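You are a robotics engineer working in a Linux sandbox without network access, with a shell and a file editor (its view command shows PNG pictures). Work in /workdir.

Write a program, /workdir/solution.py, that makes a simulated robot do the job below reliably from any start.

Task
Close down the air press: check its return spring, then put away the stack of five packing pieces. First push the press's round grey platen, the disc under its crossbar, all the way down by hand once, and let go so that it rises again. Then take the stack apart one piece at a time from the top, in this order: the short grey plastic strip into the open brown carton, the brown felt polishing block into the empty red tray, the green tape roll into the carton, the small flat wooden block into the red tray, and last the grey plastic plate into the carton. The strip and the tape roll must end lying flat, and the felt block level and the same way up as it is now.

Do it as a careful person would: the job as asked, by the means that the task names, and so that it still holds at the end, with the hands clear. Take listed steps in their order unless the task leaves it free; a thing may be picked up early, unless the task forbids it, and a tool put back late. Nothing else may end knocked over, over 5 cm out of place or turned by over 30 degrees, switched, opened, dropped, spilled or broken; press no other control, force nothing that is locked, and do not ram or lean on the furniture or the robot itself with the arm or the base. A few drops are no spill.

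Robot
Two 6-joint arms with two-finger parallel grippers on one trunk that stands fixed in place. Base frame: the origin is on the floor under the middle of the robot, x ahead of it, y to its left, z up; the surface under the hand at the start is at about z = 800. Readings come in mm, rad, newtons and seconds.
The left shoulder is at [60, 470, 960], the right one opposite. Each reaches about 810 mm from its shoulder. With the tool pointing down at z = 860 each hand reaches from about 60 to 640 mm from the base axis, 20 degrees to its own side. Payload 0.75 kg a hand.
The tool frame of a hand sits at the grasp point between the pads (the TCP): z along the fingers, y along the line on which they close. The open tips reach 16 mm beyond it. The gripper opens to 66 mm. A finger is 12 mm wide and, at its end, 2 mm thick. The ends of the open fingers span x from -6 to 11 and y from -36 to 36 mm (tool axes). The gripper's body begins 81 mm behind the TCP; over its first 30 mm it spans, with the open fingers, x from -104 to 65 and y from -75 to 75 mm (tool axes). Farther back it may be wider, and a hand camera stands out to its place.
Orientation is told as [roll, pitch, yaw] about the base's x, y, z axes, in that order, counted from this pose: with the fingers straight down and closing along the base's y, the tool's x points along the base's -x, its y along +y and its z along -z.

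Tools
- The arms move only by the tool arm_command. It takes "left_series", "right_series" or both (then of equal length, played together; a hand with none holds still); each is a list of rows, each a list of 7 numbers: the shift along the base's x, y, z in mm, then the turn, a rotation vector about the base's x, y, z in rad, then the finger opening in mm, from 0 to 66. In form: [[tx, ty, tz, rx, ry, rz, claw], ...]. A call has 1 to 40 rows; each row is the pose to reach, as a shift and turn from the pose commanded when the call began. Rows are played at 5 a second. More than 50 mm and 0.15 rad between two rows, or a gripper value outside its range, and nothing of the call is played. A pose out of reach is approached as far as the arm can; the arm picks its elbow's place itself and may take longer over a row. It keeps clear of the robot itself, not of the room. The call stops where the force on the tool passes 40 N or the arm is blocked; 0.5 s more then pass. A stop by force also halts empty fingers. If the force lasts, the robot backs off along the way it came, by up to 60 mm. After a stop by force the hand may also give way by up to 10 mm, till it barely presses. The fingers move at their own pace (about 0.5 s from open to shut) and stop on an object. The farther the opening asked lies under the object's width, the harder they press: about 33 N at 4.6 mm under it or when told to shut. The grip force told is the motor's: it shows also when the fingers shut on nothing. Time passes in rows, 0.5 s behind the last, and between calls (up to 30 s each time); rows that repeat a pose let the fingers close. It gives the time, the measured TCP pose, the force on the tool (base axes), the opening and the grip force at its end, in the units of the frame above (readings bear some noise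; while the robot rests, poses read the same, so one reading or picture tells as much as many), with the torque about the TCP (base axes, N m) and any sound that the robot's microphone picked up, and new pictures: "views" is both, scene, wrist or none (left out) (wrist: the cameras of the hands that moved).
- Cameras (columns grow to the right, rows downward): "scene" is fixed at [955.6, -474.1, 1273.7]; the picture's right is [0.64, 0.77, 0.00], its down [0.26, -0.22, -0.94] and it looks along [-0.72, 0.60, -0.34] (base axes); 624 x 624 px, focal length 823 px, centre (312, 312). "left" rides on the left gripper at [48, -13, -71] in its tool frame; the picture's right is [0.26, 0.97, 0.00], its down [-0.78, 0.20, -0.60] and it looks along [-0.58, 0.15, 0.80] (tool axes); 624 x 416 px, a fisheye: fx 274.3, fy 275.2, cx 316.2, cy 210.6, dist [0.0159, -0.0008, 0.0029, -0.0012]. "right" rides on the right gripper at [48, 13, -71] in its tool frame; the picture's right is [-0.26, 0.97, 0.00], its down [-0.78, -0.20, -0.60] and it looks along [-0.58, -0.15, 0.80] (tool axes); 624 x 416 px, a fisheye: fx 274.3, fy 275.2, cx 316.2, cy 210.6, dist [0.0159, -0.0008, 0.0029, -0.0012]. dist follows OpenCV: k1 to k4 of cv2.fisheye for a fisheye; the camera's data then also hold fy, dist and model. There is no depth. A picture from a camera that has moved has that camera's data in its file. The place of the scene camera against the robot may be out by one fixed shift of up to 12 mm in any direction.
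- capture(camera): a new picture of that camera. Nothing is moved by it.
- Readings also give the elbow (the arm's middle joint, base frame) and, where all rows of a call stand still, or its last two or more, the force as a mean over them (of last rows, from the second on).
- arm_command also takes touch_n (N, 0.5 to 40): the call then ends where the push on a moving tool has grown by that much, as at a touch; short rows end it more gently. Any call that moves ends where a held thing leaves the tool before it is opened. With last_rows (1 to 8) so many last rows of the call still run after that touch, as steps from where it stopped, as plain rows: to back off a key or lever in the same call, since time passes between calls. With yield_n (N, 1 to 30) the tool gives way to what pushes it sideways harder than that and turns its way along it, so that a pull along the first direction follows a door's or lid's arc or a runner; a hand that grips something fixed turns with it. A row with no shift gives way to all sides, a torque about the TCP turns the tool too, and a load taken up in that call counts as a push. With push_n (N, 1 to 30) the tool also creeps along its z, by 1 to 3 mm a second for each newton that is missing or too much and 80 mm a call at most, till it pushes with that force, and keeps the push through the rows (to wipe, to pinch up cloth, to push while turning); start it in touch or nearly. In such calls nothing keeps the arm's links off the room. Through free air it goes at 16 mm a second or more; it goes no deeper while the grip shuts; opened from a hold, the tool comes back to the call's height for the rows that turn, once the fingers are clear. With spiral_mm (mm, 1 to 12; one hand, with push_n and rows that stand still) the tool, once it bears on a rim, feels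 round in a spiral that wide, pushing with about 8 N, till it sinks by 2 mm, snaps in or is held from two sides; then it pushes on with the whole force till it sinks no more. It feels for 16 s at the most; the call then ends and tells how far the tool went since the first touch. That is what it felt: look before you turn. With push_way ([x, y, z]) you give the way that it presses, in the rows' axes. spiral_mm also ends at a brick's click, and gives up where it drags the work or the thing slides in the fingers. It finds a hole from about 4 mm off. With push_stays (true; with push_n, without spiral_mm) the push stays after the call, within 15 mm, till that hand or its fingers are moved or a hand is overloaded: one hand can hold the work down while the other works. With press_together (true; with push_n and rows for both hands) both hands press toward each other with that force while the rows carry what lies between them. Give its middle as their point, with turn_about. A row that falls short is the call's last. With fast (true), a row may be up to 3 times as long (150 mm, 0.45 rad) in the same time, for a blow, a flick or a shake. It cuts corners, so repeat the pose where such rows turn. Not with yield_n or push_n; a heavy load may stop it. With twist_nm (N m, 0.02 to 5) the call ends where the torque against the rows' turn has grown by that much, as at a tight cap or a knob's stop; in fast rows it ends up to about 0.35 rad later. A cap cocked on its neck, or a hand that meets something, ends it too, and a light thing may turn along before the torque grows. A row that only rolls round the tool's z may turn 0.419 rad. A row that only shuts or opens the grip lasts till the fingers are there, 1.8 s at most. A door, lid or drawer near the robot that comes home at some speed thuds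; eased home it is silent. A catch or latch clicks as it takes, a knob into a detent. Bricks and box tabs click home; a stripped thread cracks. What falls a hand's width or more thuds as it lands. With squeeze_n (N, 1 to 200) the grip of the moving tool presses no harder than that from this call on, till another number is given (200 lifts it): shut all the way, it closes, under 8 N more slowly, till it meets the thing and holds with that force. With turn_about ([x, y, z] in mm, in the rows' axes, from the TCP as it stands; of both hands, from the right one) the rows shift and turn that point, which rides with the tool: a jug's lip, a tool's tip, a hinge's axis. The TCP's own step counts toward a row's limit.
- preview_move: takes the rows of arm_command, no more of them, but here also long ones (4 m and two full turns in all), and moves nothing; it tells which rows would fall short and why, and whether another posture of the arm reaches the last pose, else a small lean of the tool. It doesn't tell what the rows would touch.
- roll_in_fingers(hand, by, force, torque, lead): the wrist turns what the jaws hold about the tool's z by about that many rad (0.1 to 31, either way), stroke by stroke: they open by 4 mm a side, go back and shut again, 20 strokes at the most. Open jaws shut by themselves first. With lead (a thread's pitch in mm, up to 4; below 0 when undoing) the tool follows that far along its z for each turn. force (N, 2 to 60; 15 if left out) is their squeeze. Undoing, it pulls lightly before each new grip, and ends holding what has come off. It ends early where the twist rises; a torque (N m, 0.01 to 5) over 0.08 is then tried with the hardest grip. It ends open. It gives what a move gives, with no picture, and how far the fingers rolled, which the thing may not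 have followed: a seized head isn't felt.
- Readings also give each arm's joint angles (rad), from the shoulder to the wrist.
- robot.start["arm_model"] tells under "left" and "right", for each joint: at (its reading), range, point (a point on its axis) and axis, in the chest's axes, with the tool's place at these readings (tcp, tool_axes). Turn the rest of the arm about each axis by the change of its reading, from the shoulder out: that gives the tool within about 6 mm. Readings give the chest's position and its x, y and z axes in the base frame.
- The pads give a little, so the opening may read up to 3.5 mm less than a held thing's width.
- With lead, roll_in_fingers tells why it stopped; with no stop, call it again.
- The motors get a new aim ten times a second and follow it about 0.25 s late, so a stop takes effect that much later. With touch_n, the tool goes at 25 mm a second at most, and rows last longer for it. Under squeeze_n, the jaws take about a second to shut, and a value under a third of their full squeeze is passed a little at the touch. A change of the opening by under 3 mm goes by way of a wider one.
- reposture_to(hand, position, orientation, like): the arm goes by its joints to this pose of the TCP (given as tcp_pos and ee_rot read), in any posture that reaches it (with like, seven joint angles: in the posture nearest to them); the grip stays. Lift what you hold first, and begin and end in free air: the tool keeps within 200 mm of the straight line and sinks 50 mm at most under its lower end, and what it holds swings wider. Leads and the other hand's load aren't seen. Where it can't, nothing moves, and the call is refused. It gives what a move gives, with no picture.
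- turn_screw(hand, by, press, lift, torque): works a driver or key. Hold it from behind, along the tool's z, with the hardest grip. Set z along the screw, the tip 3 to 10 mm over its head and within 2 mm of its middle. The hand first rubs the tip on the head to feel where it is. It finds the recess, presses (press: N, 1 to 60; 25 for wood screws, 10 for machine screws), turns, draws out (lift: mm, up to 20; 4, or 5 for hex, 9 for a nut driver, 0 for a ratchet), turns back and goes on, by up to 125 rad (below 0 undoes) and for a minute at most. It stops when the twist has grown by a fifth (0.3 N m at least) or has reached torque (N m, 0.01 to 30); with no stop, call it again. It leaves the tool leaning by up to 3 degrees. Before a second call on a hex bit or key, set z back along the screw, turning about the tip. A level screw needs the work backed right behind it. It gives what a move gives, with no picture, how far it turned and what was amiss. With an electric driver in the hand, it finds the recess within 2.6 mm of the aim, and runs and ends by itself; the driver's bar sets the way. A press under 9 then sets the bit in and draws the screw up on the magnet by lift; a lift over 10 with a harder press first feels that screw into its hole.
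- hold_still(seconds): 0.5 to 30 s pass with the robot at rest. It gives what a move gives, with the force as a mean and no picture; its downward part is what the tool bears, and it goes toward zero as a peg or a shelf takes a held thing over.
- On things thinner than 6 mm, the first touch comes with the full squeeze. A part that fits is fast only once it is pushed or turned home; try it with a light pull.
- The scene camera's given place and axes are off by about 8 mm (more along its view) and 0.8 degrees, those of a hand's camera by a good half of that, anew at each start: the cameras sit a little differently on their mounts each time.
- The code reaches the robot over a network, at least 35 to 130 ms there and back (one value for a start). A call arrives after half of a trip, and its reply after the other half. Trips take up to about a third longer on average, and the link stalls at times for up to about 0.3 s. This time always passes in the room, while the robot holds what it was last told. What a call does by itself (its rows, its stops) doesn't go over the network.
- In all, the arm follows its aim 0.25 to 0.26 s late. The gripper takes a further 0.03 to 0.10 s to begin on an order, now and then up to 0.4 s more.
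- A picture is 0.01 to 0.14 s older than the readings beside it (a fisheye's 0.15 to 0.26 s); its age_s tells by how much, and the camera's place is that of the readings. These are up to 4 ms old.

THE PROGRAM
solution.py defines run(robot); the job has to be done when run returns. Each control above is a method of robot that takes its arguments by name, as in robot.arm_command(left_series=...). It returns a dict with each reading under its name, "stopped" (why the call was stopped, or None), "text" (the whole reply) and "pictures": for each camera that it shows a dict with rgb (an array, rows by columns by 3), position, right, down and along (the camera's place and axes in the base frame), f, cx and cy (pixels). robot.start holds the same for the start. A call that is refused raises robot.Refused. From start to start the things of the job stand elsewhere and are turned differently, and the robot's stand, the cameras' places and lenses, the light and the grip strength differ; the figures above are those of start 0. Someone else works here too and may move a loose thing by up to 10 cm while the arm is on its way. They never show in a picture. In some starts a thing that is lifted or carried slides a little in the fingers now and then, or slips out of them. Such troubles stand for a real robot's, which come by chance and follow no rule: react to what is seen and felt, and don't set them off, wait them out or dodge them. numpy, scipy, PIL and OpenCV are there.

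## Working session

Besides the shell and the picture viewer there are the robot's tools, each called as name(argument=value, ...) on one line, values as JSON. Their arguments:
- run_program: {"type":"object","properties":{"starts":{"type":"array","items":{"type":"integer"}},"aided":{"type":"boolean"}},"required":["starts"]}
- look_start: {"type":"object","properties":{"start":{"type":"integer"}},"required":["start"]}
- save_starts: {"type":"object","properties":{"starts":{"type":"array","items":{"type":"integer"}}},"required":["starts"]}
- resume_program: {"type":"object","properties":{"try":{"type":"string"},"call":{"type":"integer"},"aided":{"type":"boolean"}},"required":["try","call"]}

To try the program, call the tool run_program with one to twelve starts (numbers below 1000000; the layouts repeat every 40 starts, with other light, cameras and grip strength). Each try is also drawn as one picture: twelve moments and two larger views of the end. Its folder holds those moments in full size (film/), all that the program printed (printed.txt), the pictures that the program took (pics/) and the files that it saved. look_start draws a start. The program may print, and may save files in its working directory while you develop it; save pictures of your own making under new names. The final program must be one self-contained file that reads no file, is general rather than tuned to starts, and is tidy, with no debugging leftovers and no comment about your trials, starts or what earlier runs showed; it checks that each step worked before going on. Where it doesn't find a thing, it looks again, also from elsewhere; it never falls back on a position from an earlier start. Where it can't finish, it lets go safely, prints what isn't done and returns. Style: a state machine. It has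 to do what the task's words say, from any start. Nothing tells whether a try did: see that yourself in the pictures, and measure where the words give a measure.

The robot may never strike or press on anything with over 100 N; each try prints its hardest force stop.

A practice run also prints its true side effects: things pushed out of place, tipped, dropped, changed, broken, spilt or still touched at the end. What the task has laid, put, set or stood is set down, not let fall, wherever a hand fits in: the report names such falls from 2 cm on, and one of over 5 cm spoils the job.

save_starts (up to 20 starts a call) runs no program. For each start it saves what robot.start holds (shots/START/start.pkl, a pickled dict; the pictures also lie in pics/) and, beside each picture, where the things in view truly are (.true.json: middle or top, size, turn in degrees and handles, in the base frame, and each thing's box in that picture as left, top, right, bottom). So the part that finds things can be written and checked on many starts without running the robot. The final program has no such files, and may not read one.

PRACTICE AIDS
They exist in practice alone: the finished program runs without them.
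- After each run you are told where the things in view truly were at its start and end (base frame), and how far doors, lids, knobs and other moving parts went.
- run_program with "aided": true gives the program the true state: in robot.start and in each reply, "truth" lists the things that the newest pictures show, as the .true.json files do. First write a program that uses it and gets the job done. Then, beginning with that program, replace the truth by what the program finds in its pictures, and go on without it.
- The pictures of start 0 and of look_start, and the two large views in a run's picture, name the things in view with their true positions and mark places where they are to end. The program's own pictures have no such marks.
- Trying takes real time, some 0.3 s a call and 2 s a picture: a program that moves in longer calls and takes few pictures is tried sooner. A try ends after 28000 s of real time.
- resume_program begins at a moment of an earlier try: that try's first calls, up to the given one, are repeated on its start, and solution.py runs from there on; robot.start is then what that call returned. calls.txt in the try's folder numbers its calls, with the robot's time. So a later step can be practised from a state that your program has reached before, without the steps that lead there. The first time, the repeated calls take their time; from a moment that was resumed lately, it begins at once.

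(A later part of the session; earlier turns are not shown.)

```bash
cd /workdir && ls -la . src tools tmp runs && wc -l src/*.py && cat src/a_geometry.py
```

```text
.:
total 92
drwxr-xr-x 10 agent agent  4096 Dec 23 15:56 .
drwxr-xr-x 22 root  root   4096 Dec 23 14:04 ..
drwxr-xr-x  2 agent agent  4096 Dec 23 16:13 __pycache__
drwxr-xr-x  2 agent agent  4096 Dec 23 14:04 pics
drwxr-xr-x 25 agent agent  4096 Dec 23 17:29 runs
drwxr-xr-x 32 agent agent  4096 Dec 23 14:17 shots
-rw-r--r--  1 agent agent 50076 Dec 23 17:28 solution.py
drwxr-xr-x  2 agent agent  4096 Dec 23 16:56 src
drwxr-xr-x  3 agent agent  4096 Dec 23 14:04 start0
drwxr-xr-x  2 agent agent  4096 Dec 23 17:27 tmp
drwxr-xr-x  2 agent agent  4096 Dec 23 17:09 tools

runs:
total 100
drwxr-xr-x 25 agent agent 4096 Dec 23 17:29 .
drwxr-xr-x 10 agent agent 4096 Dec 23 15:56 ..
drwxr-xr-x  4 agent agent 4096 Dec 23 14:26 003_start0
drwxr-xr-x  4 agent agent 4096 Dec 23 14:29 004_start20
drwxr-xr-x  4 agent agent 4096 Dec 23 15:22 005_start10
drwxr-xr-x  4 agent agent 4096 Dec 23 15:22 005_start4
drwxr-xr-x  4 agent agent 4096 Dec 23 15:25 006_start4
drwxr-xr-x  4 agent agent 4096 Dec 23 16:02 007_start3
drwxr-xr-x  4 agent agent 4096 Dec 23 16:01 007_start9
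drwxr-xr-x  3 agent agent 4096 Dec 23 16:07 008_start3
drwxr-xr-x  3 agent agent 4096 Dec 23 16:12 009_start3
drwxr-xr-x  3 agent agent 4096 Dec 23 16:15 010_start9
drwxr-xr-x  4 agent agent 4096 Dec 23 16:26 011_start3
drwxr-xr-x  4 agent agent 4096 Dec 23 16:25 011_start9
drwxr-xr-x  3 agent agent 4096 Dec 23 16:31 012_start9
drwxr-xr-x  4 agent agent 4096 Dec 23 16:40 013_start9
drwxr-xr-x  4 agent agent 4096 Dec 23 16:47 014_start9
drwxr-xr-x  4 agent agent 4096 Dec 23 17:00 015_start1
drwxr-xr-x  4 agent agent 4096 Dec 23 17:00 015_start3
drwxr-xr-x  4 agent agent 4096 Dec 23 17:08 016_start1
drwxr-xr-x  4 agent agent 4096 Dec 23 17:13 017_start1
drwxr-xr-x  4 agent agent 4096 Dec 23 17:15 018_start1
drwxr-xr-x  3 agent agent 4096 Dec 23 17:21 019_start1
drwxr-xr-x  4 agent agent 4096 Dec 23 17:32 020_start1
drwxr-xr-x  4 agent agent 4096 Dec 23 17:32 020_start3

src:
total 64
drwxr-xr-x  2 agent agent  4096 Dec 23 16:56 .
drwxr-xr-x 10 agent agent  4096 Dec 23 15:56 ..
-rw-r--r--  1 agent agent 11241 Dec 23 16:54 a_geometry.py
-rw-r--r--  1 agent agent 10082 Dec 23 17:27 b_arm.py
-rw-r--r--  1 agent agent 17401 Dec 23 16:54 c_vision.py
-rw-r--r--  1 agent agent  7291 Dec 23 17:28 d_plan.py
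-rw-r--r--  1 agent agent   860 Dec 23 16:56 z_debug.py

tmp:
total 44440
drwxr-xr-x  2 agent agent     4096 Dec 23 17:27 .
drwxr-xr-x 10 agent agent     4096 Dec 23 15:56 ..
-rw-r--r--  1 agent agent  2359383 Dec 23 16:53 a.png
-rw-r--r--  1 agent agent      480 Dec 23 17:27 chk.py
-rw-r--r--  1 agent agent     1329 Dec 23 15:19 exp1.py
-rw-r--r--  1 agent agent      399 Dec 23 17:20 exp10.py
-rw-r--r--  1 agent agent     2982 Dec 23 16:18 exp2.py
-rw-r--r--  1 agent agent      730 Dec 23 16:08 exp3.py
-rw-r--r--  1 agent agent      606 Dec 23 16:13 exp4.py
-rw-r--r--  1 agent agent      169 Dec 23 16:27 exp5.py
-rw-r--r--  1 agent agent     3201 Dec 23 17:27 exp6.py
-rw-r--r--  1 agent agent     1007 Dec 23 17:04 exp7.py
-rw-r--r--  1 agent agent      891 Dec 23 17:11 exp8.py
-rw-r--r--  1 agent agent     1400 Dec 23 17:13 exp9.py
-rw-r--r--  1 agent agent     5277 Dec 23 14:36 fingers.pkl
-rw-r--r--  1 agent agent     9458 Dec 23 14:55 gripviews.pkl
-rw-r--r--  1 agent agent     1408 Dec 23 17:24 o0.6
-rw-r--r--  1 agent agent     1414 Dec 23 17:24 o0.85
-rw-r--r--  1 agent agent     1405 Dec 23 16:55 o1
-rw-r--r--  1 agent agent     1403 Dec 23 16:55 o2
-rw-r--r--  1 agent agent  4387539 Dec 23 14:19 press.png
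-rw-r--r--  1 agent agent     6682 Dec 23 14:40 presscams.pkl
-rw-r--r--  1 agent agent     6831 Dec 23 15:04 presscams2.pkl
-rw-r--r--  1 agent agent 21032166 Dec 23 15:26 pressviews.pkl
-rw-r--r--  1 agent agent  1451877 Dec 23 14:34 run3cams.pkl
-rw-r--r--  1 agent agent    27050 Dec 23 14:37 run3true.pkl
-rw-r--r--  1 agent agent  4971505 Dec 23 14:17 scenes0.png
-rw-r--r--  1 agent agent  4904026 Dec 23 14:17 scenes1.png
-rw-r--r--  1 agent agent  2047544 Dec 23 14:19 stack.png
-rw-r--r--  1 agent agent    15079 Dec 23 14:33 startcams.pkl
-rw-r--r--  1 agent agent    15113 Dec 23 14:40 startcams2.pkl
-rw-r--r--  1 agent agent     1029 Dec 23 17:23 t90.6.py
-rw-r--r--  1 agent agent     1030 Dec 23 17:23 t90.85.py
-rw-r--r--  1 agent agent     1009 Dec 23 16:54 t9b.py
-rw-r--r--  1 agent agent     1061 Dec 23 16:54 t9c.py
-rw-r--r--  1 agent agent  4150272 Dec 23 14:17 wr.png

tools:
total 144
drwxr-xr-x  2 agent agent 4096 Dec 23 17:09 .
drwxr-xr-x 10 agent agent 4096 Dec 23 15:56 ..
-rw-r--r--  1 agent agent 2201 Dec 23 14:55 carve.py
-rw-r--r--  1 agent agent 2441 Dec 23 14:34 colstat.py
-rw-r--r--  1 agent agent  762 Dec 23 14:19 common.py
-rw-r--r--  1 agent agent 1342 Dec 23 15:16 dev.py
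-rw-r--r--  1 agent agent  457 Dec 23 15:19 ed.py
-rw-r--r--  1 agent agent 3407 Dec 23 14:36 fit_finger.py
-rw-r--r--  1 agent agent 3056 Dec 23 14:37 fit_global.py
-rw-r--r--  1 agent agent 1550 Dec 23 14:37 fit_kin.py
-rw-r--r--  1 agent agent 3562 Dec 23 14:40 fit_press.py
-rw-r--r--  1 agent agent 3971 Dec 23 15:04 fit_press2.py
-rw-r--r--  1 agent agent 1126 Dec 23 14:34 fit_run.py
-rw-r--r--  1 agent agent 2796 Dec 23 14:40 fit_scene.py
-rw-r--r--  1 agent agent  622 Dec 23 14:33 fit_starts.py
-rw-r--r--  1 agent agent 1203 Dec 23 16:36 fitk.py
-rw-r--r--  1 agent agent 1102 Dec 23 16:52 fr.py
-rw-r--r--  1 agent agent 1190 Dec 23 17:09 fr2.py
-rw-r--r--  1 agent agent 1416 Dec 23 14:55 gripov.py
-rw-r--r--  1 agent agent 1411 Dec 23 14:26 kin.py
-rw-r--r--  1 agent agent 1291 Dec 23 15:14 lagdata.py
-rw-r--r--  1 agent agent  915 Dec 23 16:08 mkres.py
-rw-r--r--  1 agent agent 1522 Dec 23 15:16 t1.py
-rw-r--r--  1 agent agent  909 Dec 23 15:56 t10.py
-rw-r--r--  1 agent agent  904 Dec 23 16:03 t11.py
-rw-r--r--  1 agent agent 1399 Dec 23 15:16 t2.py
-rw-r--r--  1 agent agent  656 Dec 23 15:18 t3.py
-rw-r--r--  1 agent agent 1208 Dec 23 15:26 t4.py
-rw-r--r--  1 agent agent 3081 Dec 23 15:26 t5.py
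-rw-r--r--  1 agent agent 3091 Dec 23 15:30 t6.py
-rw-r--r--  1 agent agent  600 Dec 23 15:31 t7.py
-rw-r--r--  1 agent agent 2482 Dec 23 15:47 t8.py
-rw-r--r--  1 agent agent  924 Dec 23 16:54 t9.py
-rw-r--r--  1 agent agent 8736 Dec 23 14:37 vis.py
  243 src/a_geometry.py
  180 src/b_arm.py
  312 src/c_vision.py
  130 src/d_plan.py
   22 src/z_debug.py
  887 total
"""Close down the air press: push its platen down once, then put away the stack.

Lengths are in mm and angles in rad; a pose is a 4 x 4 matrix. One Kalman filter, fed with the
outlines that the hand cameras see, learns where the things are and how far each hand is off its
readings. The state machine at the end of the file (Job) acts on that estimate.
"""
import functools
import itertools

import cv2
import numpy as np
from numpy.linalg import inv, norm
from scipy.spatial import ConvexHull
from scipy.spatial.transform import Rotation

BENCH = 800.0       # height of the work surface
WIDE_OPEN = 66.0    # largest finger opening
TIP = np.array([4.3, 0.0, 16.3])    # middle of the fingertips, tool frame
BAR_ANGLE = 0.681   # direction of the press's crossbar
PLATEN_RADIUS, PLATEN_TOP, PLATEN_STROKE = 32.5, 148.0, 70.0
X, Y, Z = np.eye(3)
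RANDOM = np.random.default_rng(0)


# ------------------------------------------------------------------ rigid motions

def frame(position=(0, 0, 0), rotation=np.eye(3)):
    """Pose, or array of poses, from positions and rotation matrices."""
    position = np.asarray(position, float)
    pose = np.zeros(np.broadcast_shapes(position.shape[:-1], rotation.shape[:-2]) + (4, 4))
    pose[..., :3, :3], pose[..., :3, 3], pose[..., 3, 3] = rotation, position, 1
    return pose


def turn(vector):
    """Rotation matrices of rotation vectors."""
    vector = np.array(vector, float)
    return Rotation.from_rotvec(vector.reshape(-1, 3)).as_matrix().reshape(vector.shape + (3,))


def about(axis, angle):
    return turn(np.multiply.outer(angle, axis))


def place(pose, points):
    """Points of a pose's own frame in the outer frame."""
    if np.ndim(points) == 1:
        return pose[..., :3, :3] @ points + pose[..., :3, 3]
    return points @ pose[..., :3, :3].swapaxes(-1, -2) + pose[..., None, :3, 3]


def shifted(pose, shift):
    return frame(pose[..., :3, 3] + shift, pose[..., :3, :3])


def nudged(pose, twist):
    """The pose shifted by twist[:3] and turned about its own origin by twist[3:]."""
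    return frame(pose[..., :3, 3] + twist[..., :3], turn(twist[..., 3:]) @ pose[..., :3, :3])


def twist_between(start, end):
    change = end[..., :3, :3] @ start[..., :3, :3].swapaxes(-1, -2)
    vector = Rotation.from_matrix(change.reshape(-1, 3, 3)).as_rotvec().reshape(change.shape[:-1])
    return np.concatenate([end[..., :3, 3] - start[..., :3, 3], vector], -1)


def unit(vector):
    return vector / (norm(vector, axis=-1, keepdims=True) + 1e-12)


def ramp(value, zero_at, one_at):
    return np.clip((value - zero_at) / (one_at - zero_at), 0, 1)


def grid(*axes):
    """Every combination of the given values, as one array per axis."""
    return [values.ravel() for values in np.meshgrid(*axes, indexing="ij")]


def circle(count):
    return np.arange(count) * 2 * np.pi / count


def evolve(guesses, score, mutate, scales, keep, brood):
    """Random search that breeds from the best guesses at shrinking scales; gives the winner."""
    for scale in scales:
        best = guesses[np.argsort(-score(guesses, scale))[:keep]]
        guesses = np.concatenate([best, mutate(np.repeat(best, brood, 0), scale)])
    return guesses[np.argmax(score(guesses, scales[-1]))]


# ------------------------------------------------------------------ shapes

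class Solid:
    """A convex body: its face planes and points spread along its edges."""

    def __init__(self, corners, colour=None, step=4.0, creased=False, skip=lambda point: False):
        self.corners, self.colour = np.array(corners, float), colour
        hull = ConvexHull(self.corners)
        self.planes = np.unique(hull.equations.round(6), axis=0)
        samples = []
        for face, neighbours in enumerate(hull.neighbors):
            for corner, other in enumerate(neighbours):
                first, second = hull.equations[[face, other], :3]
                if other < face or first @ second > 0.9999:
                    continue
                start, end = self.corners[np.delete(hull.simplices[face], corner)]
                count = max(1, round(norm(end - start) / step))
                span = unit(np.cross(first, second)) * norm(end - start) / count
                samples += [(start + (end - start) * (i + 0.5) / count, span, first, second)
                            for i in range(count)]
        samples = [sample for sample in samples if not skip(sample[0])]
        self.points, self.spans, self.first, self.second = np.array(samples).swapaxes(0, 1)
        self.creases = creased & ((self.first * self.second).sum(1) < 0.5)

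    def distance(self, points):
        """A lower bound of the distance of points from the body, negative inside."""
        return functools.reduce(np.maximum, (points @ plane[:3] + plane[3] for plane in self.planes))

    def entry(self, eye, rays):
        """After how many times its length each ray from the eye enters the body (inf: never)."""
        slope = rays @ self.planes[:, :3].T
        crossing = -(eye @ self.planes[:, :3].T + self.planes[:, 3]) / np.where(slope == 0, 1e-12, slope)
        enter = np.where(slope < 0, crossing, 0).max(-1)
        return np.where(enter < np.where(slope >= 0, crossing, np.inf).min(-1), enter, np.inf)


def cuboid(xs, ys, zs):
    return np.array(list(itertools.product(xs, ys, zs)), float)


def slab(length, width, *heights):
    return cuboid((-length / 2, length / 2), (-width / 2, width / 2), heights)


def drum(diameter, *heights, sides=36):
    angle, height = grid(circle(sides), heights)
    return np.c_[diameter / 2 * np.cos(angle), diameter / 2 * np.sin(angle), height]


def hose(radius, *course):
    """Corners of the straight pieces that stand for a hose."""
    knot = slab(2 * radius, 2 * radius, -radius, radius)
    return [np.vstack([knot + start, knot + end]) for start, end in itertools.pairwise(course)]


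def finger(side, opening, back):
    """Corners of a finger from its tip to the tool's z = back; it tapers evenly."""
    length = TIP[2] - back
    root = cuboid((-0.8 - 0.353 * length, 9.4 + 0.201 * length), (0.088 * length, 0.455 * length), [back])
    corners = np.vstack([cuboid((-0.8, 9.4), (0, 0.4), [TIP[2]]), root])
    return (corners + Y * opening / 2) * (1, side, 1)


@functools.cache
def hand_solids(arm_side, opening):
    """The two fingers, their carriages, the rail, the motor, the two cameras and the wrist."""
    parts = [finger(side, opening, -56) for side in (-1, 1)]
    parts += [(cuboid((-20, 16), (4, 27), (-80, -56)) + Y * opening / 2) * (1, side, 1) for side in (-1, 1)]
    parts += [np.vstack([cuboid((-24, 14), (-75, 75), (-99, -81)), cuboid((-12, 5), (-72, 72), [-73])]),
              cuboid((-36, 15), (-20, 20), (-165, -99)),
              slab(15, 17, -7.5, 7.5) @ about(Y, 0.63) + (53.5, -14.5 * arm_side, -78.5),
              cuboid((-22, 55), (-22, 22), (-12, 12)) @ about(Y, -0.44) + (-87, 0, -115),
              cuboid((-30, 30), (-30, 30), (-220, -140))]
    return [Solid(corners, step=100) for corners in parts]


class Thing:
    """Something to be found: the solids that show in pictures, and those that are in the way."""

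    def __init__(self, name, looks, body=None, masks=()):
        self.name, self.looks, self.body = name, looks, looks if body is None else body
        self.masks = masks      # solids of its own that can hide its outline
        self.colour = looks[0].colour
        self.corners = np.vstack([solid.corners for solid in looks])
        self.size = np.ptp(self.corners, axis=0)
        self.grips = [(side * axis, np.zeros(3), width) for axis, width in zip((X, Y, Z), self.size)
                      for side in (-1, 1) if width < WIDE_OPEN - 5]     # closing axis, middle, width
        self.pose = None        # in the base frame, or in the tool frame of the holder
        self.holder = None
        self.slots = None       # its place in the filter's state

    def top(self):
        return place(self.pose, self.corners)[:, 2].max()


def make_block(name, length, width, height, colour):
    return Thing(name, [Solid(slab(length, width, -height / 2, height / 2), colour)])


def make_felt_block():
    sole = Solid(slab(60, 40, -16, -10), "pale")
    back = Solid(np.vstack([slab(59, 39, -10, 12.5), slab(57, 37, 15), slab(52, 32, 16)]), "brown")
    return Thing("felt block", [back, sole], [Solid(slab(60, 40, -16, 16), "brown")], [sole])


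def make_tape_roll():
    roll = Thing("tape roll", [Solid(drum(62, -9.5, 9.5), "green")],
                 [Solid(drum(62.5, -9.5, 9.5, sides=18), "green")])
    roll.grips = [(side * axis, 25 * spoke, width) for spoke in drum(2, 0, sides=24)
                  for axis, width in ((spoke, 12), (Z, 19)) for side in (-1, 1)]
    return roll


def make_stack(pieces):
    """The pieces, top one first, as one thing, and the height of each one's middle in it."""
    thickness = np.array([piece.size[2] for piece in pieces])
    heights = thickness.sum() / 2 - np.cumsum(thickness) + thickness / 2
    looks = [Solid(solid.corners + height * Z, solid.colour, 8)
             for piece, height in zip(pieces, heights) for solid in piece.looks]
    looks.sort(key=lambda solid: solid.colour in ("grey", "pale"))      # a telling colour first
    return Thing("stack", looks, masks=looks), heights


def make_container(name, length, width, height, colour):
    half, wall = height / 2, 2.5
    shell = np.vstack([slab(length - 1.8, width - 1.8, -half), slab(length - 0.5, width - 0.5, half)])
    walls = [slab(wall, width, -half, half) + side * X * (length - wall) / 2 for side in (-1, 1)]
    walls += [slab(length, wall, -half, half) + side * Y * (width - wall) / 2 for side in (-1, 1)]
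    floor = Solid(slab(length, width, -half, wall - half), colour, step=200)
    shell = Solid(shell, colour, 5, skip=lambda point: point[2] < 0 and abs(point[:2]).min() < 44)  # labels
    return Thing(name, [shell], [Solid(corners, colour, 6) for corners in walls] + [floor])


def make_fingers(opening):
    return Thing("fingers", [Solid(finger(side, opening, -32), "dark", 2, skip=lambda point: point[2] < -31)
                             for side in (-1, 1)])


def make_press():
    """The press, about the point of the bench under its ram; its x points away from the operator."""
    bar = Solid(slab(227, 19, 152, 170.5) @ about(Z, BAR_ANGLE).T, None, 6)
    cylinder = Solid(drum(23, 170, 280, sides=16), None, 6)
    pipe = Solid(drum(9.3, 5, 130, sides=12) + (-110.8, 16.4, 0), None, 8)
    parts = [slab(28, 28, 0, 152) + side * np.array([81, 65, 0]) for side in (-1, 1)]
    parts += [slab(14, 14, 170, 178) + (-81, -65, 0), drum(26, 170, 297, sides=6)]
    parts += hose(6, (-111, 16, 0), (-111, 16, 130))
    parts += hose(5, (-111, 16, 124), (-108, -100, 124), (-112, -125, 50))
    parts += hose(5, (0, 0, 278), (-14, 40, 278), (-20, 100, 262), (-21, 135, 230), (-21, 143, 60))
    parts += [cuboid((-35, 90), (-160, 45), (0, 60)), cuboid((-165, -35), (-210, 31), (0, 55)),
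              cuboid((-146, -15), (225, 450), (0, 48)), cuboid((-142, 60), (-300, -210), (0, 90)),
              cuboid((-190, -130), (-310, -255), (0, 700))]
    return Thing("press", [bar, cylinder, pipe], [bar] + [Solid(corners, step=8) for corners in parts], [bar])
```

```bash
cd /workdir && cat src/b_arm.py
```

```text
# ------------------------------------------------------------------ arms

class Blocked(Exception):
    """A move was stopped before its end."""


class Arm:
    """One arm: its kinematics, its learnt errors and moves that make up for joint friction."""

    JOINTS = [0, 1, 3, 4, 5, 6]     # the readings that belong to real joints
    SAG = np.array([0, 14, 8, 0, 0, 0]) * 1e-3          # mean lag of a joint behind its aim
    STICTION = np.array([2, 17, 9, 3, 3, 1]) * 1e-3     # added lag against the way it moves
    STIFFNESS = np.array([100, 180, 215, 45, 60, 18]) * 1e3     # N mm per rad
    OFFSET, PLAY, BASE, HAND, MOUNT = (slice(i, i + 6) for i in range(0, 30, 6))
    ERROR_SIGMA = np.array([0.02, 0.02, 0.02, 0.04, 0.04, 0.04,
                            0.0012, 0.0015, 0.0015, 0.003, 0.003, 0.003,
                            6, 6, 6, 0.007, 0.007, 0.007,
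                            1, 1, 1, 0.008, 0.008, 0.008,
                            4, 4, 4, 0.009, 0.009, 0.009])

    def __init__(self, robot, name):
        self.robot, self.name = robot, name
        model = robot.start["arm_model"][name]
        points = np.array(model["point"])[self.JOINTS]
        self.limits = np.array(model["range"])[self.JOINTS]
        self.shoulder = points[1] + robot.start["chest position"]
        self.side = np.sign(self.shoulder[1])
        self.signs = np.where([1, 0, 0, 1, 0, 1], np.sign(model["axis"][0][2]), 1)
        self.upper, self.fore = norm(points[2] - points[1]), norm(points[4] - points[2])
        self.hand = norm(model["tcp"] - points[4])
        self.crook = np.arccos(unit(points[4] - points[2]) @ unit(points[2] - points[1]))
        self.crook = model["at"][3] - self.crook    # elbow reading at which the arm is straight
        self.errors, self.slots = np.zeros(30), None
        self.read(robot.start)
        self.stiction, self.load = self.STICTION, 0 * Z
        self.aim, self.claw = self.joints - self.lag(self.joints, 0), WIDE_OPEN
        self.calibrated = False
        picture = robot.start["pictures"][name]
        axes = Rotation.from_matrix(np.c_[picture["right"], picture["down"], picture["along"]])
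        self.mount = inv(self.forward(self.joints)) @ frame(picture["position"], axes.as_matrix())
        self.lens = Lens(picture)
        self.last_look = self.joints

    def read(self, reply):
        self.joints = np.array(reply[self.name + "_joint angles"])[self.JOINTS]
        self.opening = reply[self.name + "_grip_width"]
        self.force = np.array(reply[self.name + "_ft_force"])

    def solids(self, opening):
        return hand_solids(self.side, round(opening))

    def forward(self, joints):
        """Tool pose of an ideal arm at these joint angles."""
        waist, shoulder, elbow, swivel, pitch, roll = np.moveaxis(joints * self.signs, -1, 0)
        upper = about(Z, waist) @ about(Y, shoulder + self.crook)
        fore = about(Z, waist) @ about(Y, shoulder + elbow)
        tool = fore @ about(Z, swivel) @ about(Y, pitch) @ about(Z, roll)
        return frame(self.shoulder + (self.upper * upper + self.fore * fore + self.hand * tool) @ Z, tool)

    def reach(self, joints):
        """From the shoulder to the wrist."""
        return place(self.forward(joints), -self.hand * Z) - self.shoulder

    def base(self, errors):
        return nudged(frame(self.shoulder), errors[..., self.BASE]) @ frame(-self.shoulder)

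    def tool(self, joints=None, errors=None):
        """Where the tool truly is at these readings, as far as the arm's errors are known."""
        joints = self.joints if joints is None else joints
        errors = self.errors if errors is None else errors
        ideal = self.forward(joints + errors[..., self.OFFSET] + errors[..., self.PLAY])
        return self.base(errors) @ ideal @ nudged(frame(), errors[..., self.HAND])

    def solve(self, pose):
        """Readings that bring the tool to a pose, and the reach to spare there (below 0: none)."""
        ideal = inv(self.base(self.errors)) @ pose @ inv(nudged(frame(), self.errors[self.HAND]))
        x, y, z = np.moveaxis(place(ideal, -self.hand * Z) - self.shoulder, -1, 0)
        spare = self.upper + self.fore - 1 - np.sqrt(x * x + y * y + z * z)
        stretch = self.upper + self.fore - 1 - np.clip(spare, 0, 500)
        bend = np.arccos((stretch ** 2 - self.upper ** 2 - self.fore ** 2) / (2 * self.upper * self.fore))
        lean = np.arctan2(np.hypot(x, y), z) - np.arctan2(np.sin(bend), self.upper / self.fore + np.cos(bend))
        waist = np.arctan2(y, x)
        wrist = (about(Z, waist) @ about(Y, lean + bend)).swapaxes(-1, -2) @ ideal[..., :3, :3]
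        joints = np.stack([waist, lean - self.crook, bend + self.crook,
                           np.arctan2(wrist[..., 1, 2], wrist[..., 0, 2]),
                           np.arccos(np.clip(wrist[..., 2, 2], -1, 1)),
                           np.arctan2(wrist[..., 2, 1], -wrist[..., 2, 0])], -1)
        joints = joints * self.signs - self.errors[self.OFFSET] - self.errors[self.PLAY]
        room = np.minimum(joints - self.limits[:, 0], self.limits[:, 1] - joints).min(-1)
        room = np.minimum(room, joints[..., 4] - 0.2)
        return joints, np.minimum(spare, 300 * (room - 0.04))

    def play(self, aims, claw=None, rest=1, **options):
        """Send joint aims as rows of arm_command."""
        claw = self.claw if claw is None else float(np.clip(claw, 0, WIDE_OPEN))
        steps = [self.aim]
        for aim in aims:
            gap = twist_between(self.forward(steps[-1]), self.forward(aim))
            count = int(max(norm(gap[:3]) / 45, norm(gap[3:]) / 0.14)) + 1
            steps += list(np.linspace(steps[-1], aim, count + 1)[1:])
        claws = list(np.linspace(self.claw, claw, len(steps))[1:]) + [claw] * rest
        steps = steps[1:] + steps[-1:] * rest
        for first in range(0, len(steps), 40):
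            part = slice(first, first + 40)
            rows = np.c_[twist_between(self.forward(self.aim), self.forward(np.array(steps[part]))), claws[part]]
            reply = self.robot.arm_command(**{self.name + "_series": rows.tolist()}, **options)
            self.read(reply)
            self.aim, self.claw = steps[part][-1], claws[part][-1]
            if reply["stopped"]:
                self.aim = self.joints - self.lag(self.joints, 0)
                raise Blocked(reply["stopped"])
        return reply

    def lag(self, joints, way):
        """How far the joints rest off their aims after moving a given way (-1 to 1 for each)."""
        load = np.ones(6)
        load[1] = norm(self.reach(joints)[:2]) / 500
        return load * self.SAG - way * (0.4 + 0.6 * load) * self.stiction

    def follow(self, path, free=True):
        """Move along a path of readings, each aim led by the lag; free moves teach the friction."""
        start, middle = self.joints, self.lag(self.joints, 0)
        way = way_before = np.clip((start - self.aim - middle) / (self.lag(start, 1) - middle), -1, 1)
        self.aim = start - self.lag(start, way)
        aims, anchor = [], start
        for joints in path:
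            moving = abs(joints - anchor) > 0.0015
            way, anchor = np.where(moving, np.sign(joints - anchor), way), np.where(moving, joints, anchor)
            if not aims:
                aims.append(0.3 * self.aim + 0.7 * (start - self.lag(start, way)))
            aims.append(joints - self.lag(joints, way))
        self.play(aims)
        if free:
            miss = self.joints - path[-1]
            overshoot = np.clip(miss * (way - way_before) / 2, -self.STICTION, self.STICTION)
            self.stiction = np.clip(self.stiction - 0.15 * overshoot, 0.3 * self.STICTION, 2 * self.STICTION)
            self.aim = self.aim + 0.6 * (abs(self.joints - start) > 0.003) * miss

    def strain(self, joints, point, force):
        """How far a force on a point of the tool holds the joints off their aims."""
        work = place(self.forward(joints + 1e-5 * np.eye(7, 6, -1)), point) @ force
        return (work[1:] - work[0]) / 1e-5 / self.STIFFNESS

    def lean(self, path, point, loads, way):
        """Move along a path of readings while a point of the tool bears the given forces."""
        friction = self.strain(self.joints, -self.hand * Z, self.force - self.load)
        felt = self.joints - self.lag(self.joints, 0) - self.strain(self.joints, point, self.load) - friction
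        self.aim, self.load = np.r_[felt[:3], self.aim[3:]], 0 * Z
        self.play([joints - self.lag(joints, np.array(way)) - self.strain(joints, point, load)
                   for joints, load in zip(path, loads)])
        self.load = loads[-1]

    def path_to(self, pose, step, joints=None):
        """Readings that take the tool along a straight line while the wrist joints turn evenly."""
        joints = self.joints if joints is None else joints
        start, end = self.tool(joints), self.solve(pose)[0]
        count = int(max(norm(pose[:3, 3] - start[:3, 3]), 250 * abs(end - joints).max()) / step) + 1
        share = np.linspace(0, 1, count + 1)[1:, None]
        share = (share + 0.5 - 0.5 * np.cos(np.pi * share)) / 2
        turning = self.tool(joints + share * (end - joints))
        path = self.solve(frame(start[:3, 3] + share * (pose - start)[:3, 3], turning[:, :3, :3]))[0]
        path = np.unwrap(np.vstack([joints, path]), axis=0)[1:]
        return np.clip(path, self.limits[:, 0] + 0.03, self.limits[:, 1] - 0.03)

    def move(self, pose, step=25.0, within=None):
        """Go to a pose at about `step` mm a row; with `within`, correct till it is that near."""
        self.follow(self.path_to(pose, step))
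        for _ in range(5 if within else 0):
            if norm(place(self.tool(), TIP) - place(pose, TIP)) < within:
                break
            self.follow(self.path_to(pose, step))

    def grip(self, opening, rows=1, **options):
        self.play([self.aim] * rows, opening, rest=2, **options)

    def photograph(self):
        reply = self.play([self.aim], views="wrist")
        return View(self, reply["pictures"][self.name]["rgb"])
```

```bash
cd /workdir && cat src/c_vision.py
```

```text
# ------------------------------------------------------------------ pictures

class Lens:
    """A hand camera's fisheye model."""

    def __init__(self, picture):
        self.focal = np.array([picture["f"], picture["fy"]])
        self.centre = np.array([picture["cx"], picture["cy"]])
        self.warp = np.r_[np.array(picture["dist"])[::-1], 1]
        self.cast = None    # the camera's colour cast, once it has been measured
        rows, columns = picture["rgb"].shape[:2]
        self.cells = np.stack(np.meshgrid(np.arange(0.5, columns, 2), np.arange(0.5, rows, 2)), -1)
        offset = (self.cells - self.centre) / self.focal
        angles = np.linspace(0, 1.5, 300)
        angle = np.interp(norm(offset, axis=-1), angles * np.polyval(self.warp, angles ** 2), angles)
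        self.rays = np.dstack([unit(offset) * np.sin(angle)[..., None], np.cos(angle)])
        self.blind = angle > 1.08
        self.blind[[0, -1]] = True

    def pixels(self, points):
        radius = np.hypot(points[..., 0], points[..., 1]) + 1e-9
        angle = np.minimum(np.arctan2(radius, points[..., 2]), 1.6)
        scale = angle * np.polyval(self.warp, angle ** 2) / radius
        return self.centre + self.focal * points[..., :2] * scale[..., None]

    def depth(self, solids, pose):
        """Half-size picture of the distance to solids whose pose in the camera's frame is given."""
        depth = np.full(self.blind.shape, 1e4, np.float32)
        for solid in solids:
            towards = unit(place(pose, solid.corners))
            axis = unit(towards.mean(0))
            spread = (towards @ axis).min()
            near = self.rays @ axis >= (spread if spread > 0 else -1)
            entry = solid.entry(inv(pose)[:3, 3], self.rays[near] @ pose[:3, :3])
            depth[near] = np.minimum(depth[near], entry)
        return depth


def lookup(image, pixels):
    column, row = np.moveaxis(np.rint(pixels).astype(int), -1, 0)
    return image[row.clip(0, image.shape[0] - 1), column.clip(0, image.shape[1] - 1)]


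class View:
    """One picture of a hand camera, sorted into colours, with the readings that go with it."""

    def __init__(self, arm, rgb):
        self.arm, self.lens, self.rgb = arm, arm.lens, rgb
        self.joints, self.opening = arm.joints, arm.opening
        image = cv2.GaussianBlur(rgb.astype(np.float32), (0, 0), 0.7)
        chroma = np.log(image[..., ::2] + 8) - np.log(image[..., 1:2] + 8)
        if self.lens.cast is None:
            lit, cast = chroma[(image.min(2) > 70) & (image.max(2) < 235)], np.zeros(2, np.float32)
            for radius in (0.2, 0.12, 0.08, 0.05):
                cast = np.vstack([cast, lit[norm(lit - cast, axis=1) < radius]]).mean(0)
            self.lens.cast = cast
        warm, cold = np.moveaxis(chroma - self.lens.cast, -1, 0)
        hue, saturation, light = np.degrees(np.arctan2(cold, warm)), np.hypot(warm, cold), image.mean(2)
        self.colours = {
            "red": ramp(abs(hue + 3), 28, 18) * ramp(saturation, 0.15, 0.33),
            "brown": ramp(abs(hue + 54), 26, 16) * ramp(saturation, 0.1, 0.25),
            "green": ramp(abs(hue + 140), 40, 25) * ramp(saturation, 0.15, 0.35),
            "blue": ramp(abs(hue - 105), 35, 22) * ramp(saturation, 0.2, 0.4),
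            "grey": ramp(saturation, 0.3, 0.2) * ramp(light, 160, 130) * ramp(cold + 0.6 * warm, 0.01, 0.06),
            "pale": ramp(saturation, 0.35, 0.25) * ramp(light, 50, 80),
            "dark": ramp(image.max(2), 80, 50)}
        image[..., ::2] /= np.exp(self.lens.cast)
        self.shades = np.dstack([image.mean(2), 2 * (image[..., ::2] - image[..., 1:2])])
        self.cover = {}     # for each thing: depth of all else, and where that has the thing's colour

    def outline(self, thing, solid, poses):
        """The solid's visible outline for each of the poses (camera frame).

        Gives, per outline point: the pose's index, the point on the solid, its pixel, the outward
        direction in the picture and the length in pixels that it stands for.
        """
        eyes = -np.einsum("hji,hj->hi", poses[:, :3, :3], poses[:, :3, 3])
        first, second = (eyes @ side.T > (side * solid.points).sum(1) for side in (solid.first, solid.second))
        which, sample = np.nonzero((first != second) | (first & solid.creases))
        points, rotations = solid.points[sample], poses[which, :3, :3]
        seen = np.einsum("nij,nj->ni", rotations, points) + poses[which, :3, 3]
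        pixels = self.lens.pixels(seen)
        along = self.lens.pixels(seen + np.einsum("nij,nj->ni", rotations, solid.spans[sample])) - pixels
        outward = unit(along)[:, ::-1] * (-1, 1) * np.where(first[which, sample], 1, -1)[:, None]
        free = norm(seen, axis=1) < lookup(self.cover[thing][0], pixels / 2 - 0.25)
        for mask in thing.masks:
            if mask is not solid:
                free &= mask.entry(eyes[which], points - eyes[which]) > 0.995
        return which[free], points[free], pixels[free], outward[free], norm(along[free], axis=1)

    def evidence(self, thing, poses, reach=2.5):
        """For each pose: how many pixels of outline the picture bears out, and how many should show."""
        borne, shown = np.zeros((2, len(poses)))
        for solid in thing.looks:
            which, _, pixels, outward, length = self.outline(thing, solid, poses)
            inner, outer = pixels - reach * outward, pixels + reach * outward
            inside, outside = lookup(self.shades, inner), lookup(self.shades, outer)
            proof = ramp(norm(inside - outside, axis=1) / (20 + inside[:, 0]), 0.06, 0.25)
            if solid.colour:
                colour = self.colours[solid.colour]
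                alike = lookup(self.cover[thing][1], outer / 2 - 0.25)
                change = np.maximum(1 - lookup(colour, outer), 0.7 * np.maximum(alike, proof))
                proof = lookup(colour, inner) * change * (0.6 + 0.4 * proof)
            borne += np.bincount(which, proof * length, len(poses))
            shown += np.bincount(which, length, len(poses))
        return borne, shown

    def score(self, thing, poses, reach):
        borne, shown = self.evidence(thing, poses, reach)
        return borne - 0.4 * shown

    def edges(self, thing, pose, reach):
        """Outline points, the edge pixels found within reach of them, their normals and weights."""
        found = []
        offsets = np.arange(-reach - 3, reach + 3.1, 0.5)
        for solid in thing.looks:
            _, points, pixels, outward, length = self.outline(thing, solid, pose[None])
            if not len(points):
                continue
            lines = (pixels[:, None] + offsets[:, None] * outward[:, None]).astype(np.float32)
            shades = cv2.remap(self.shades, lines, None, cv2.INTER_CUBIC, borderMode=cv2.BORDER_REPLICATE)
            slope = norm(shades[:, 6:-4] - shades[:, 4:-6], axis=2)
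            before, here, after = slope[:, :-2], slope[:, 1:-1], slope[:, 2:]
            merit = ((here >= before) & (here > after) & (here > 3.5)) * np.minimum(here, 25)
            merit *= np.exp(-0.5 * (offsets[6:-6] / reach) ** 2)
            if solid.colour:
                colour = cv2.remap(self.colours[solid.colour], lines, None, cv2.INTER_LINEAR)
                merit *= np.maximum(colour[:, 1:-11] - colour[:, 11:-1] - 0.3, 0)
            keep = np.flatnonzero(merit.max(1) > 0)
            peak = keep, merit[keep].argmax(1)
            shift = offsets[6:-6][peak[1]] + (before - after)[peak] / (before - 2 * here + after)[peak] / 4
            found.append((points[keep], pixels[keep] + shift[:, None] * outward[keep], outward[keep],
                          np.minimum(length[keep] / 6, 1)))
        return [np.concatenate(column) for column in zip(*found)]


# ------------------------------------------------------------------ the estimate

FLAT = np.array([1, 1, 0, 0, 0, 0.02])      # how a thing that stays flat can be off, per mm
FREE = np.array([1, 1, 1, 0.03, 0.03, 0.03])
SEATED = 0.15 * FREE                        # how well a thing lies on what is under it


class World:
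    """Kalman filter over the errors of both arms and the poses of all things."""

    GOOD_MATCH = 0.55   # share of its outline that must be borne out for a thing to count as seen
    IN_VIEW = 60        # pixels of outline that must show for a picture to tell anything

    def __init__(self, arms, things):
        self.arms, self.things = arms, things
        sigma = []
        for member in arms + things:
            own = Arm.ERROR_SIGMA if member in arms else FREE
            member.slots = np.arange(len(own)) + len(sigma)
            sigma += list(own)
        self.cov = np.diag(np.square(sigma))

    def known(self):
        return [thing for thing in self.things if thing.pose is not None]

    def put(self, thing, pose, sigma, holder=None):
        """Start a thing's estimate afresh."""
        thing.pose, thing.holder = pose, holder
        self.fade(thing.slots, 0, sigma)

    def fade(self, slots, share, sigma):
        self.cov[slots] *= share
        self.cov[:, slots] *= share
        self.cov[slots, slots] += (1 - share ** 2) * sigma ** 2

    def doubt(self, thing, sigma):
        self.cov[thing.slots, thing.slots] += sigma ** 2

    def to_camera(self, view, held=False, errors=None):
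        """Transform into a view's camera frame from the base frame or, if held, the tool frame."""
        arm = view.arm
        errors = arm.errors if errors is None else errors
        mount = nudged(arm.mount, errors[..., Arm.MOUNT])
        return inv(mount if held else arm.tool(view.joints, errors) @ mount)

    def linearise(self, view, thing, change=0.0):
        """A thing's pose in the camera's frame after a change of the state, and its derivative."""
        count, step = len(self.cov), 1e-5
        changes = change + step * np.eye(count + 1, count, -1)
        pose = thing.pose if thing.slots is None else nudged(thing.pose, changes[:, thing.slots])
        poses = self.to_camera(view, thing.holder, view.arm.errors + changes[:, view.arm.slots]) @ pose
        return poses[0], twist_between(poses[0], poses[1:]).T / step

    def find_cover(self, view, things):
        """Work out for each of the things what else is expected in the picture."""
        fingers = view.lens.depth(view.arm.solids(view.opening)[:2], self.to_camera(view, held=True))
        fingers = cv2.erode(np.where(view.lens.blind, 0, fingers), np.ones((5, 5)))
        depths = {other: view.lens.depth(other.body, self.to_camera(view, other.holder) @ other.pose)
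                  for other in self.known() if other.holder in (None, view.arm)}
        for thing in things:
            nearest, alike = np.full_like(fingers, 1e4), np.zeros_like(fingers)
            for other, depth in depths.items():
                if other is not thing:
                    alike[depth < nearest] = other.colour == thing.colour
                    nearest = np.minimum(nearest, depth)
            nearest = np.minimum(1.01 * nearest + 1, cv2.erode(nearest, np.ones((3, 3))) + 12)
            own = np.where(view.lens.blind, 0, 1e4) if thing.slots is None else fingers
            view.cover[thing] = np.minimum(nearest, own), alike

    def track(self, view, thing):
        """The pose in the camera's frame that fits best among those that the estimate allows."""
        pose, slope = self.linearise(view, thing)
        spread = np.linalg.cholesky(slope @ self.cov @ slope.T + 1e-10 * np.eye(6))
        guesses = np.vstack([np.zeros(6), 1.3 * RANDOM.normal(size=(1200, 6))])
        blur = view.lens.pixels(nudged(pose, guesses @ spread.T)[:, :3, 3]).std(0).max()

        def score(tries, scale):
            poses = nudged(pose, tries @ spread.T)
            return view.score(thing, poses, np.clip(blur * scale, 2, 7)) - 2 * (tries ** 2).sum(1)

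        scales = [scale for scale in 0.5 * 0.65 ** np.arange(8) if scale > min(0.3, 0.5 / blur)]
        best = evolve(guesses[:int(100 + 50 * blur)], score,
                      lambda tries, scale: tries + scale * RANDOM.normal(size=tries.shape), scales, 12, 16)
        return nudged(pose, spread @ best)

    def verdict(self, view, thing, pose):
        """True if the picture shows the thing at that pose, False if not, None if it can't tell."""
        borne, shown = np.ravel(view.evidence(thing, pose[None]))
        return None if shown < self.IN_VIEW else bool(borne > self.GOOD_MATCH * shown)

    def fit(self, view, poses):
        """The change of the state, and its covariance, that lays the outlines on the edges."""
        prior, change = inv(self.cov), np.zeros(len(self.cov))
        information = prior
        for reach, outliers in ((4, (50, 8, 2)), (3, (1.5, 1)), (2, (0.7, 0.7))):
            edges = {thing: view.edges(thing, pose, reach) for thing, pose in poses.items()}
            poses = dict(poses)
            for outlier in outliers:
                information, pull = prior.copy(), prior @ change
                for thing in filter(edges.get, edges):
                    points, pixels, normals, weights = edges[thing]
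                    poses[thing], slope = self.linearise(view, thing, change)
                    near = nudged(poses[thing], 1e-5 * np.eye(7, 6, -1))
                    miss = ((view.lens.pixels(place(near, points)) - pixels) * normals).sum(-1)
                    rows = (miss[1:] - miss[0]).T / 1e-5
                    weighted = rows.T * weights / (1 + (miss[0] / outlier) ** 2)
                    information += slope.T @ (weighted @ rows) @ slope
                    pull += slope.T @ (weighted @ miss[0])
                change = change - np.linalg.solve(information, pull)
        return change, inv(information)

    def observe(self, view, things=None):
        """Take in a picture. Gives the verdict on each known thing."""
        arm = view.arm
        memory = 0.9 * np.exp(-2 * norm(view.joints - arm.last_look))
        self.fade(arm.slots[Arm.PLAY], memory, Arm.ERROR_SIGMA[Arm.PLAY])
        arm.errors[Arm.PLAY] *= memory
        arm.last_look = view.joints
        things = things or [thing for thing in self.known() if thing.holder in (None, arm)]
        self.find_cover(view, things)
        poses = {thing: self.track(view, thing) for thing in things
                 if self.verdict(view, thing, self.to_camera(view, thing.holder) @ thing.pose) is not None}
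        verdicts = {thing: self.verdict(view, thing, pose) for thing, pose in poses.items()}
        change, cov = self.fit(view, {thing: poses[thing] for thing in poses if verdicts[thing]})
        self.cov = (cov + cov.T) / 2
        for member in self.arms:
            member.errors = member.errors + change[member.slots]
        for thing in self.known():
            thing.pose = nudged(thing.pose, change[thing.slots])
        return verdicts

    def align_camera(self, views):
        """Learn how a camera sits on its hand from the open fingers, dark in all of the pictures."""
        view = View(views[0].arm, np.max([view.rgb for view in views], axis=0))
        fingers = make_fingers(view.opening)
        fingers.pose, fingers.holder = frame(), view.arm
        return self.observe(view, [fingers]).get(fingers) and self.observe(view, [fingers]).get(fingers)

    def spots(self, view, thing, heights):
        """Points at the given heights that lie behind random pixels of the thing's colour."""
        odds = cv2.blur(view.colours[thing.colour], (5, 5))[::2, ::2] ** 4
        odds = odds * (view.cover[thing][0] > 120) * (1.02 - view.cover[thing][1])
        camera = inv(self.to_camera(view))
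        rays = view.lens.rays.reshape(-1, 3) @ camera[:3, :3].T
        odds = (odds.ravel().astype(float) + 1e-9) * (rays[:, 2] < -0.25)
        rays = rays[RANDOM.choice(len(rays), len(heights), p=odds / odds.sum())]
        return camera[:3, 3] + rays * ((heights - camera[2, 3]) / rays[:, 2])[:, None]

    def search(self, views, thing, guesses, freedom):
        """The pose near any of the guesses that the pictures together bear out best."""
        def score(poses, scale):
            return sum(view.score(thing, self.to_camera(view, thing.holder) @ poses, np.clip(scale, 2, 7))
                       for view in views)

        def mutate(poses, scale):
            return nudged(poses, scale * freedom * RANDOM.normal(size=(len(poses), 6)))

        return evolve(guesses, score, mutate, (8, 6, 5, 4, 3, 2, 1.5, 1, 0.7), 50, 12)

    def find(self, views, thing, guesses=None):
        """Search pictures for a thing that stands on the bench; if it shows, it joins the estimate."""
        thing.pose = None
        for view in views:
            self.find_cover(view, [thing])
        if guesses is None:
            spots = np.vstack([self.spots(view, thing, np.full(3000 // len(views), BENCH + thing.size[2] / 2)) for view in views])
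            guesses = frame(spots, about(Z, RANDOM.uniform(0, np.pi, len(spots))))
        pose = self.search(views, thing, guesses, FLAT)
        borne, shown = np.hstack([view.evidence(thing, self.to_camera(view) @ pose[None], 4) for view in views])
        if borne.sum() > max(0.5 * shown.sum(), 3 * self.IN_VIEW):
            self.put(thing, pose, np.minimum(30 * FLAT, (30, 30, 0, 0, 0, 0.1)) + SEATED)
            for index in np.argsort(-borne):
                self.observe(views[index], [thing])
        return thing.pose is not None
```

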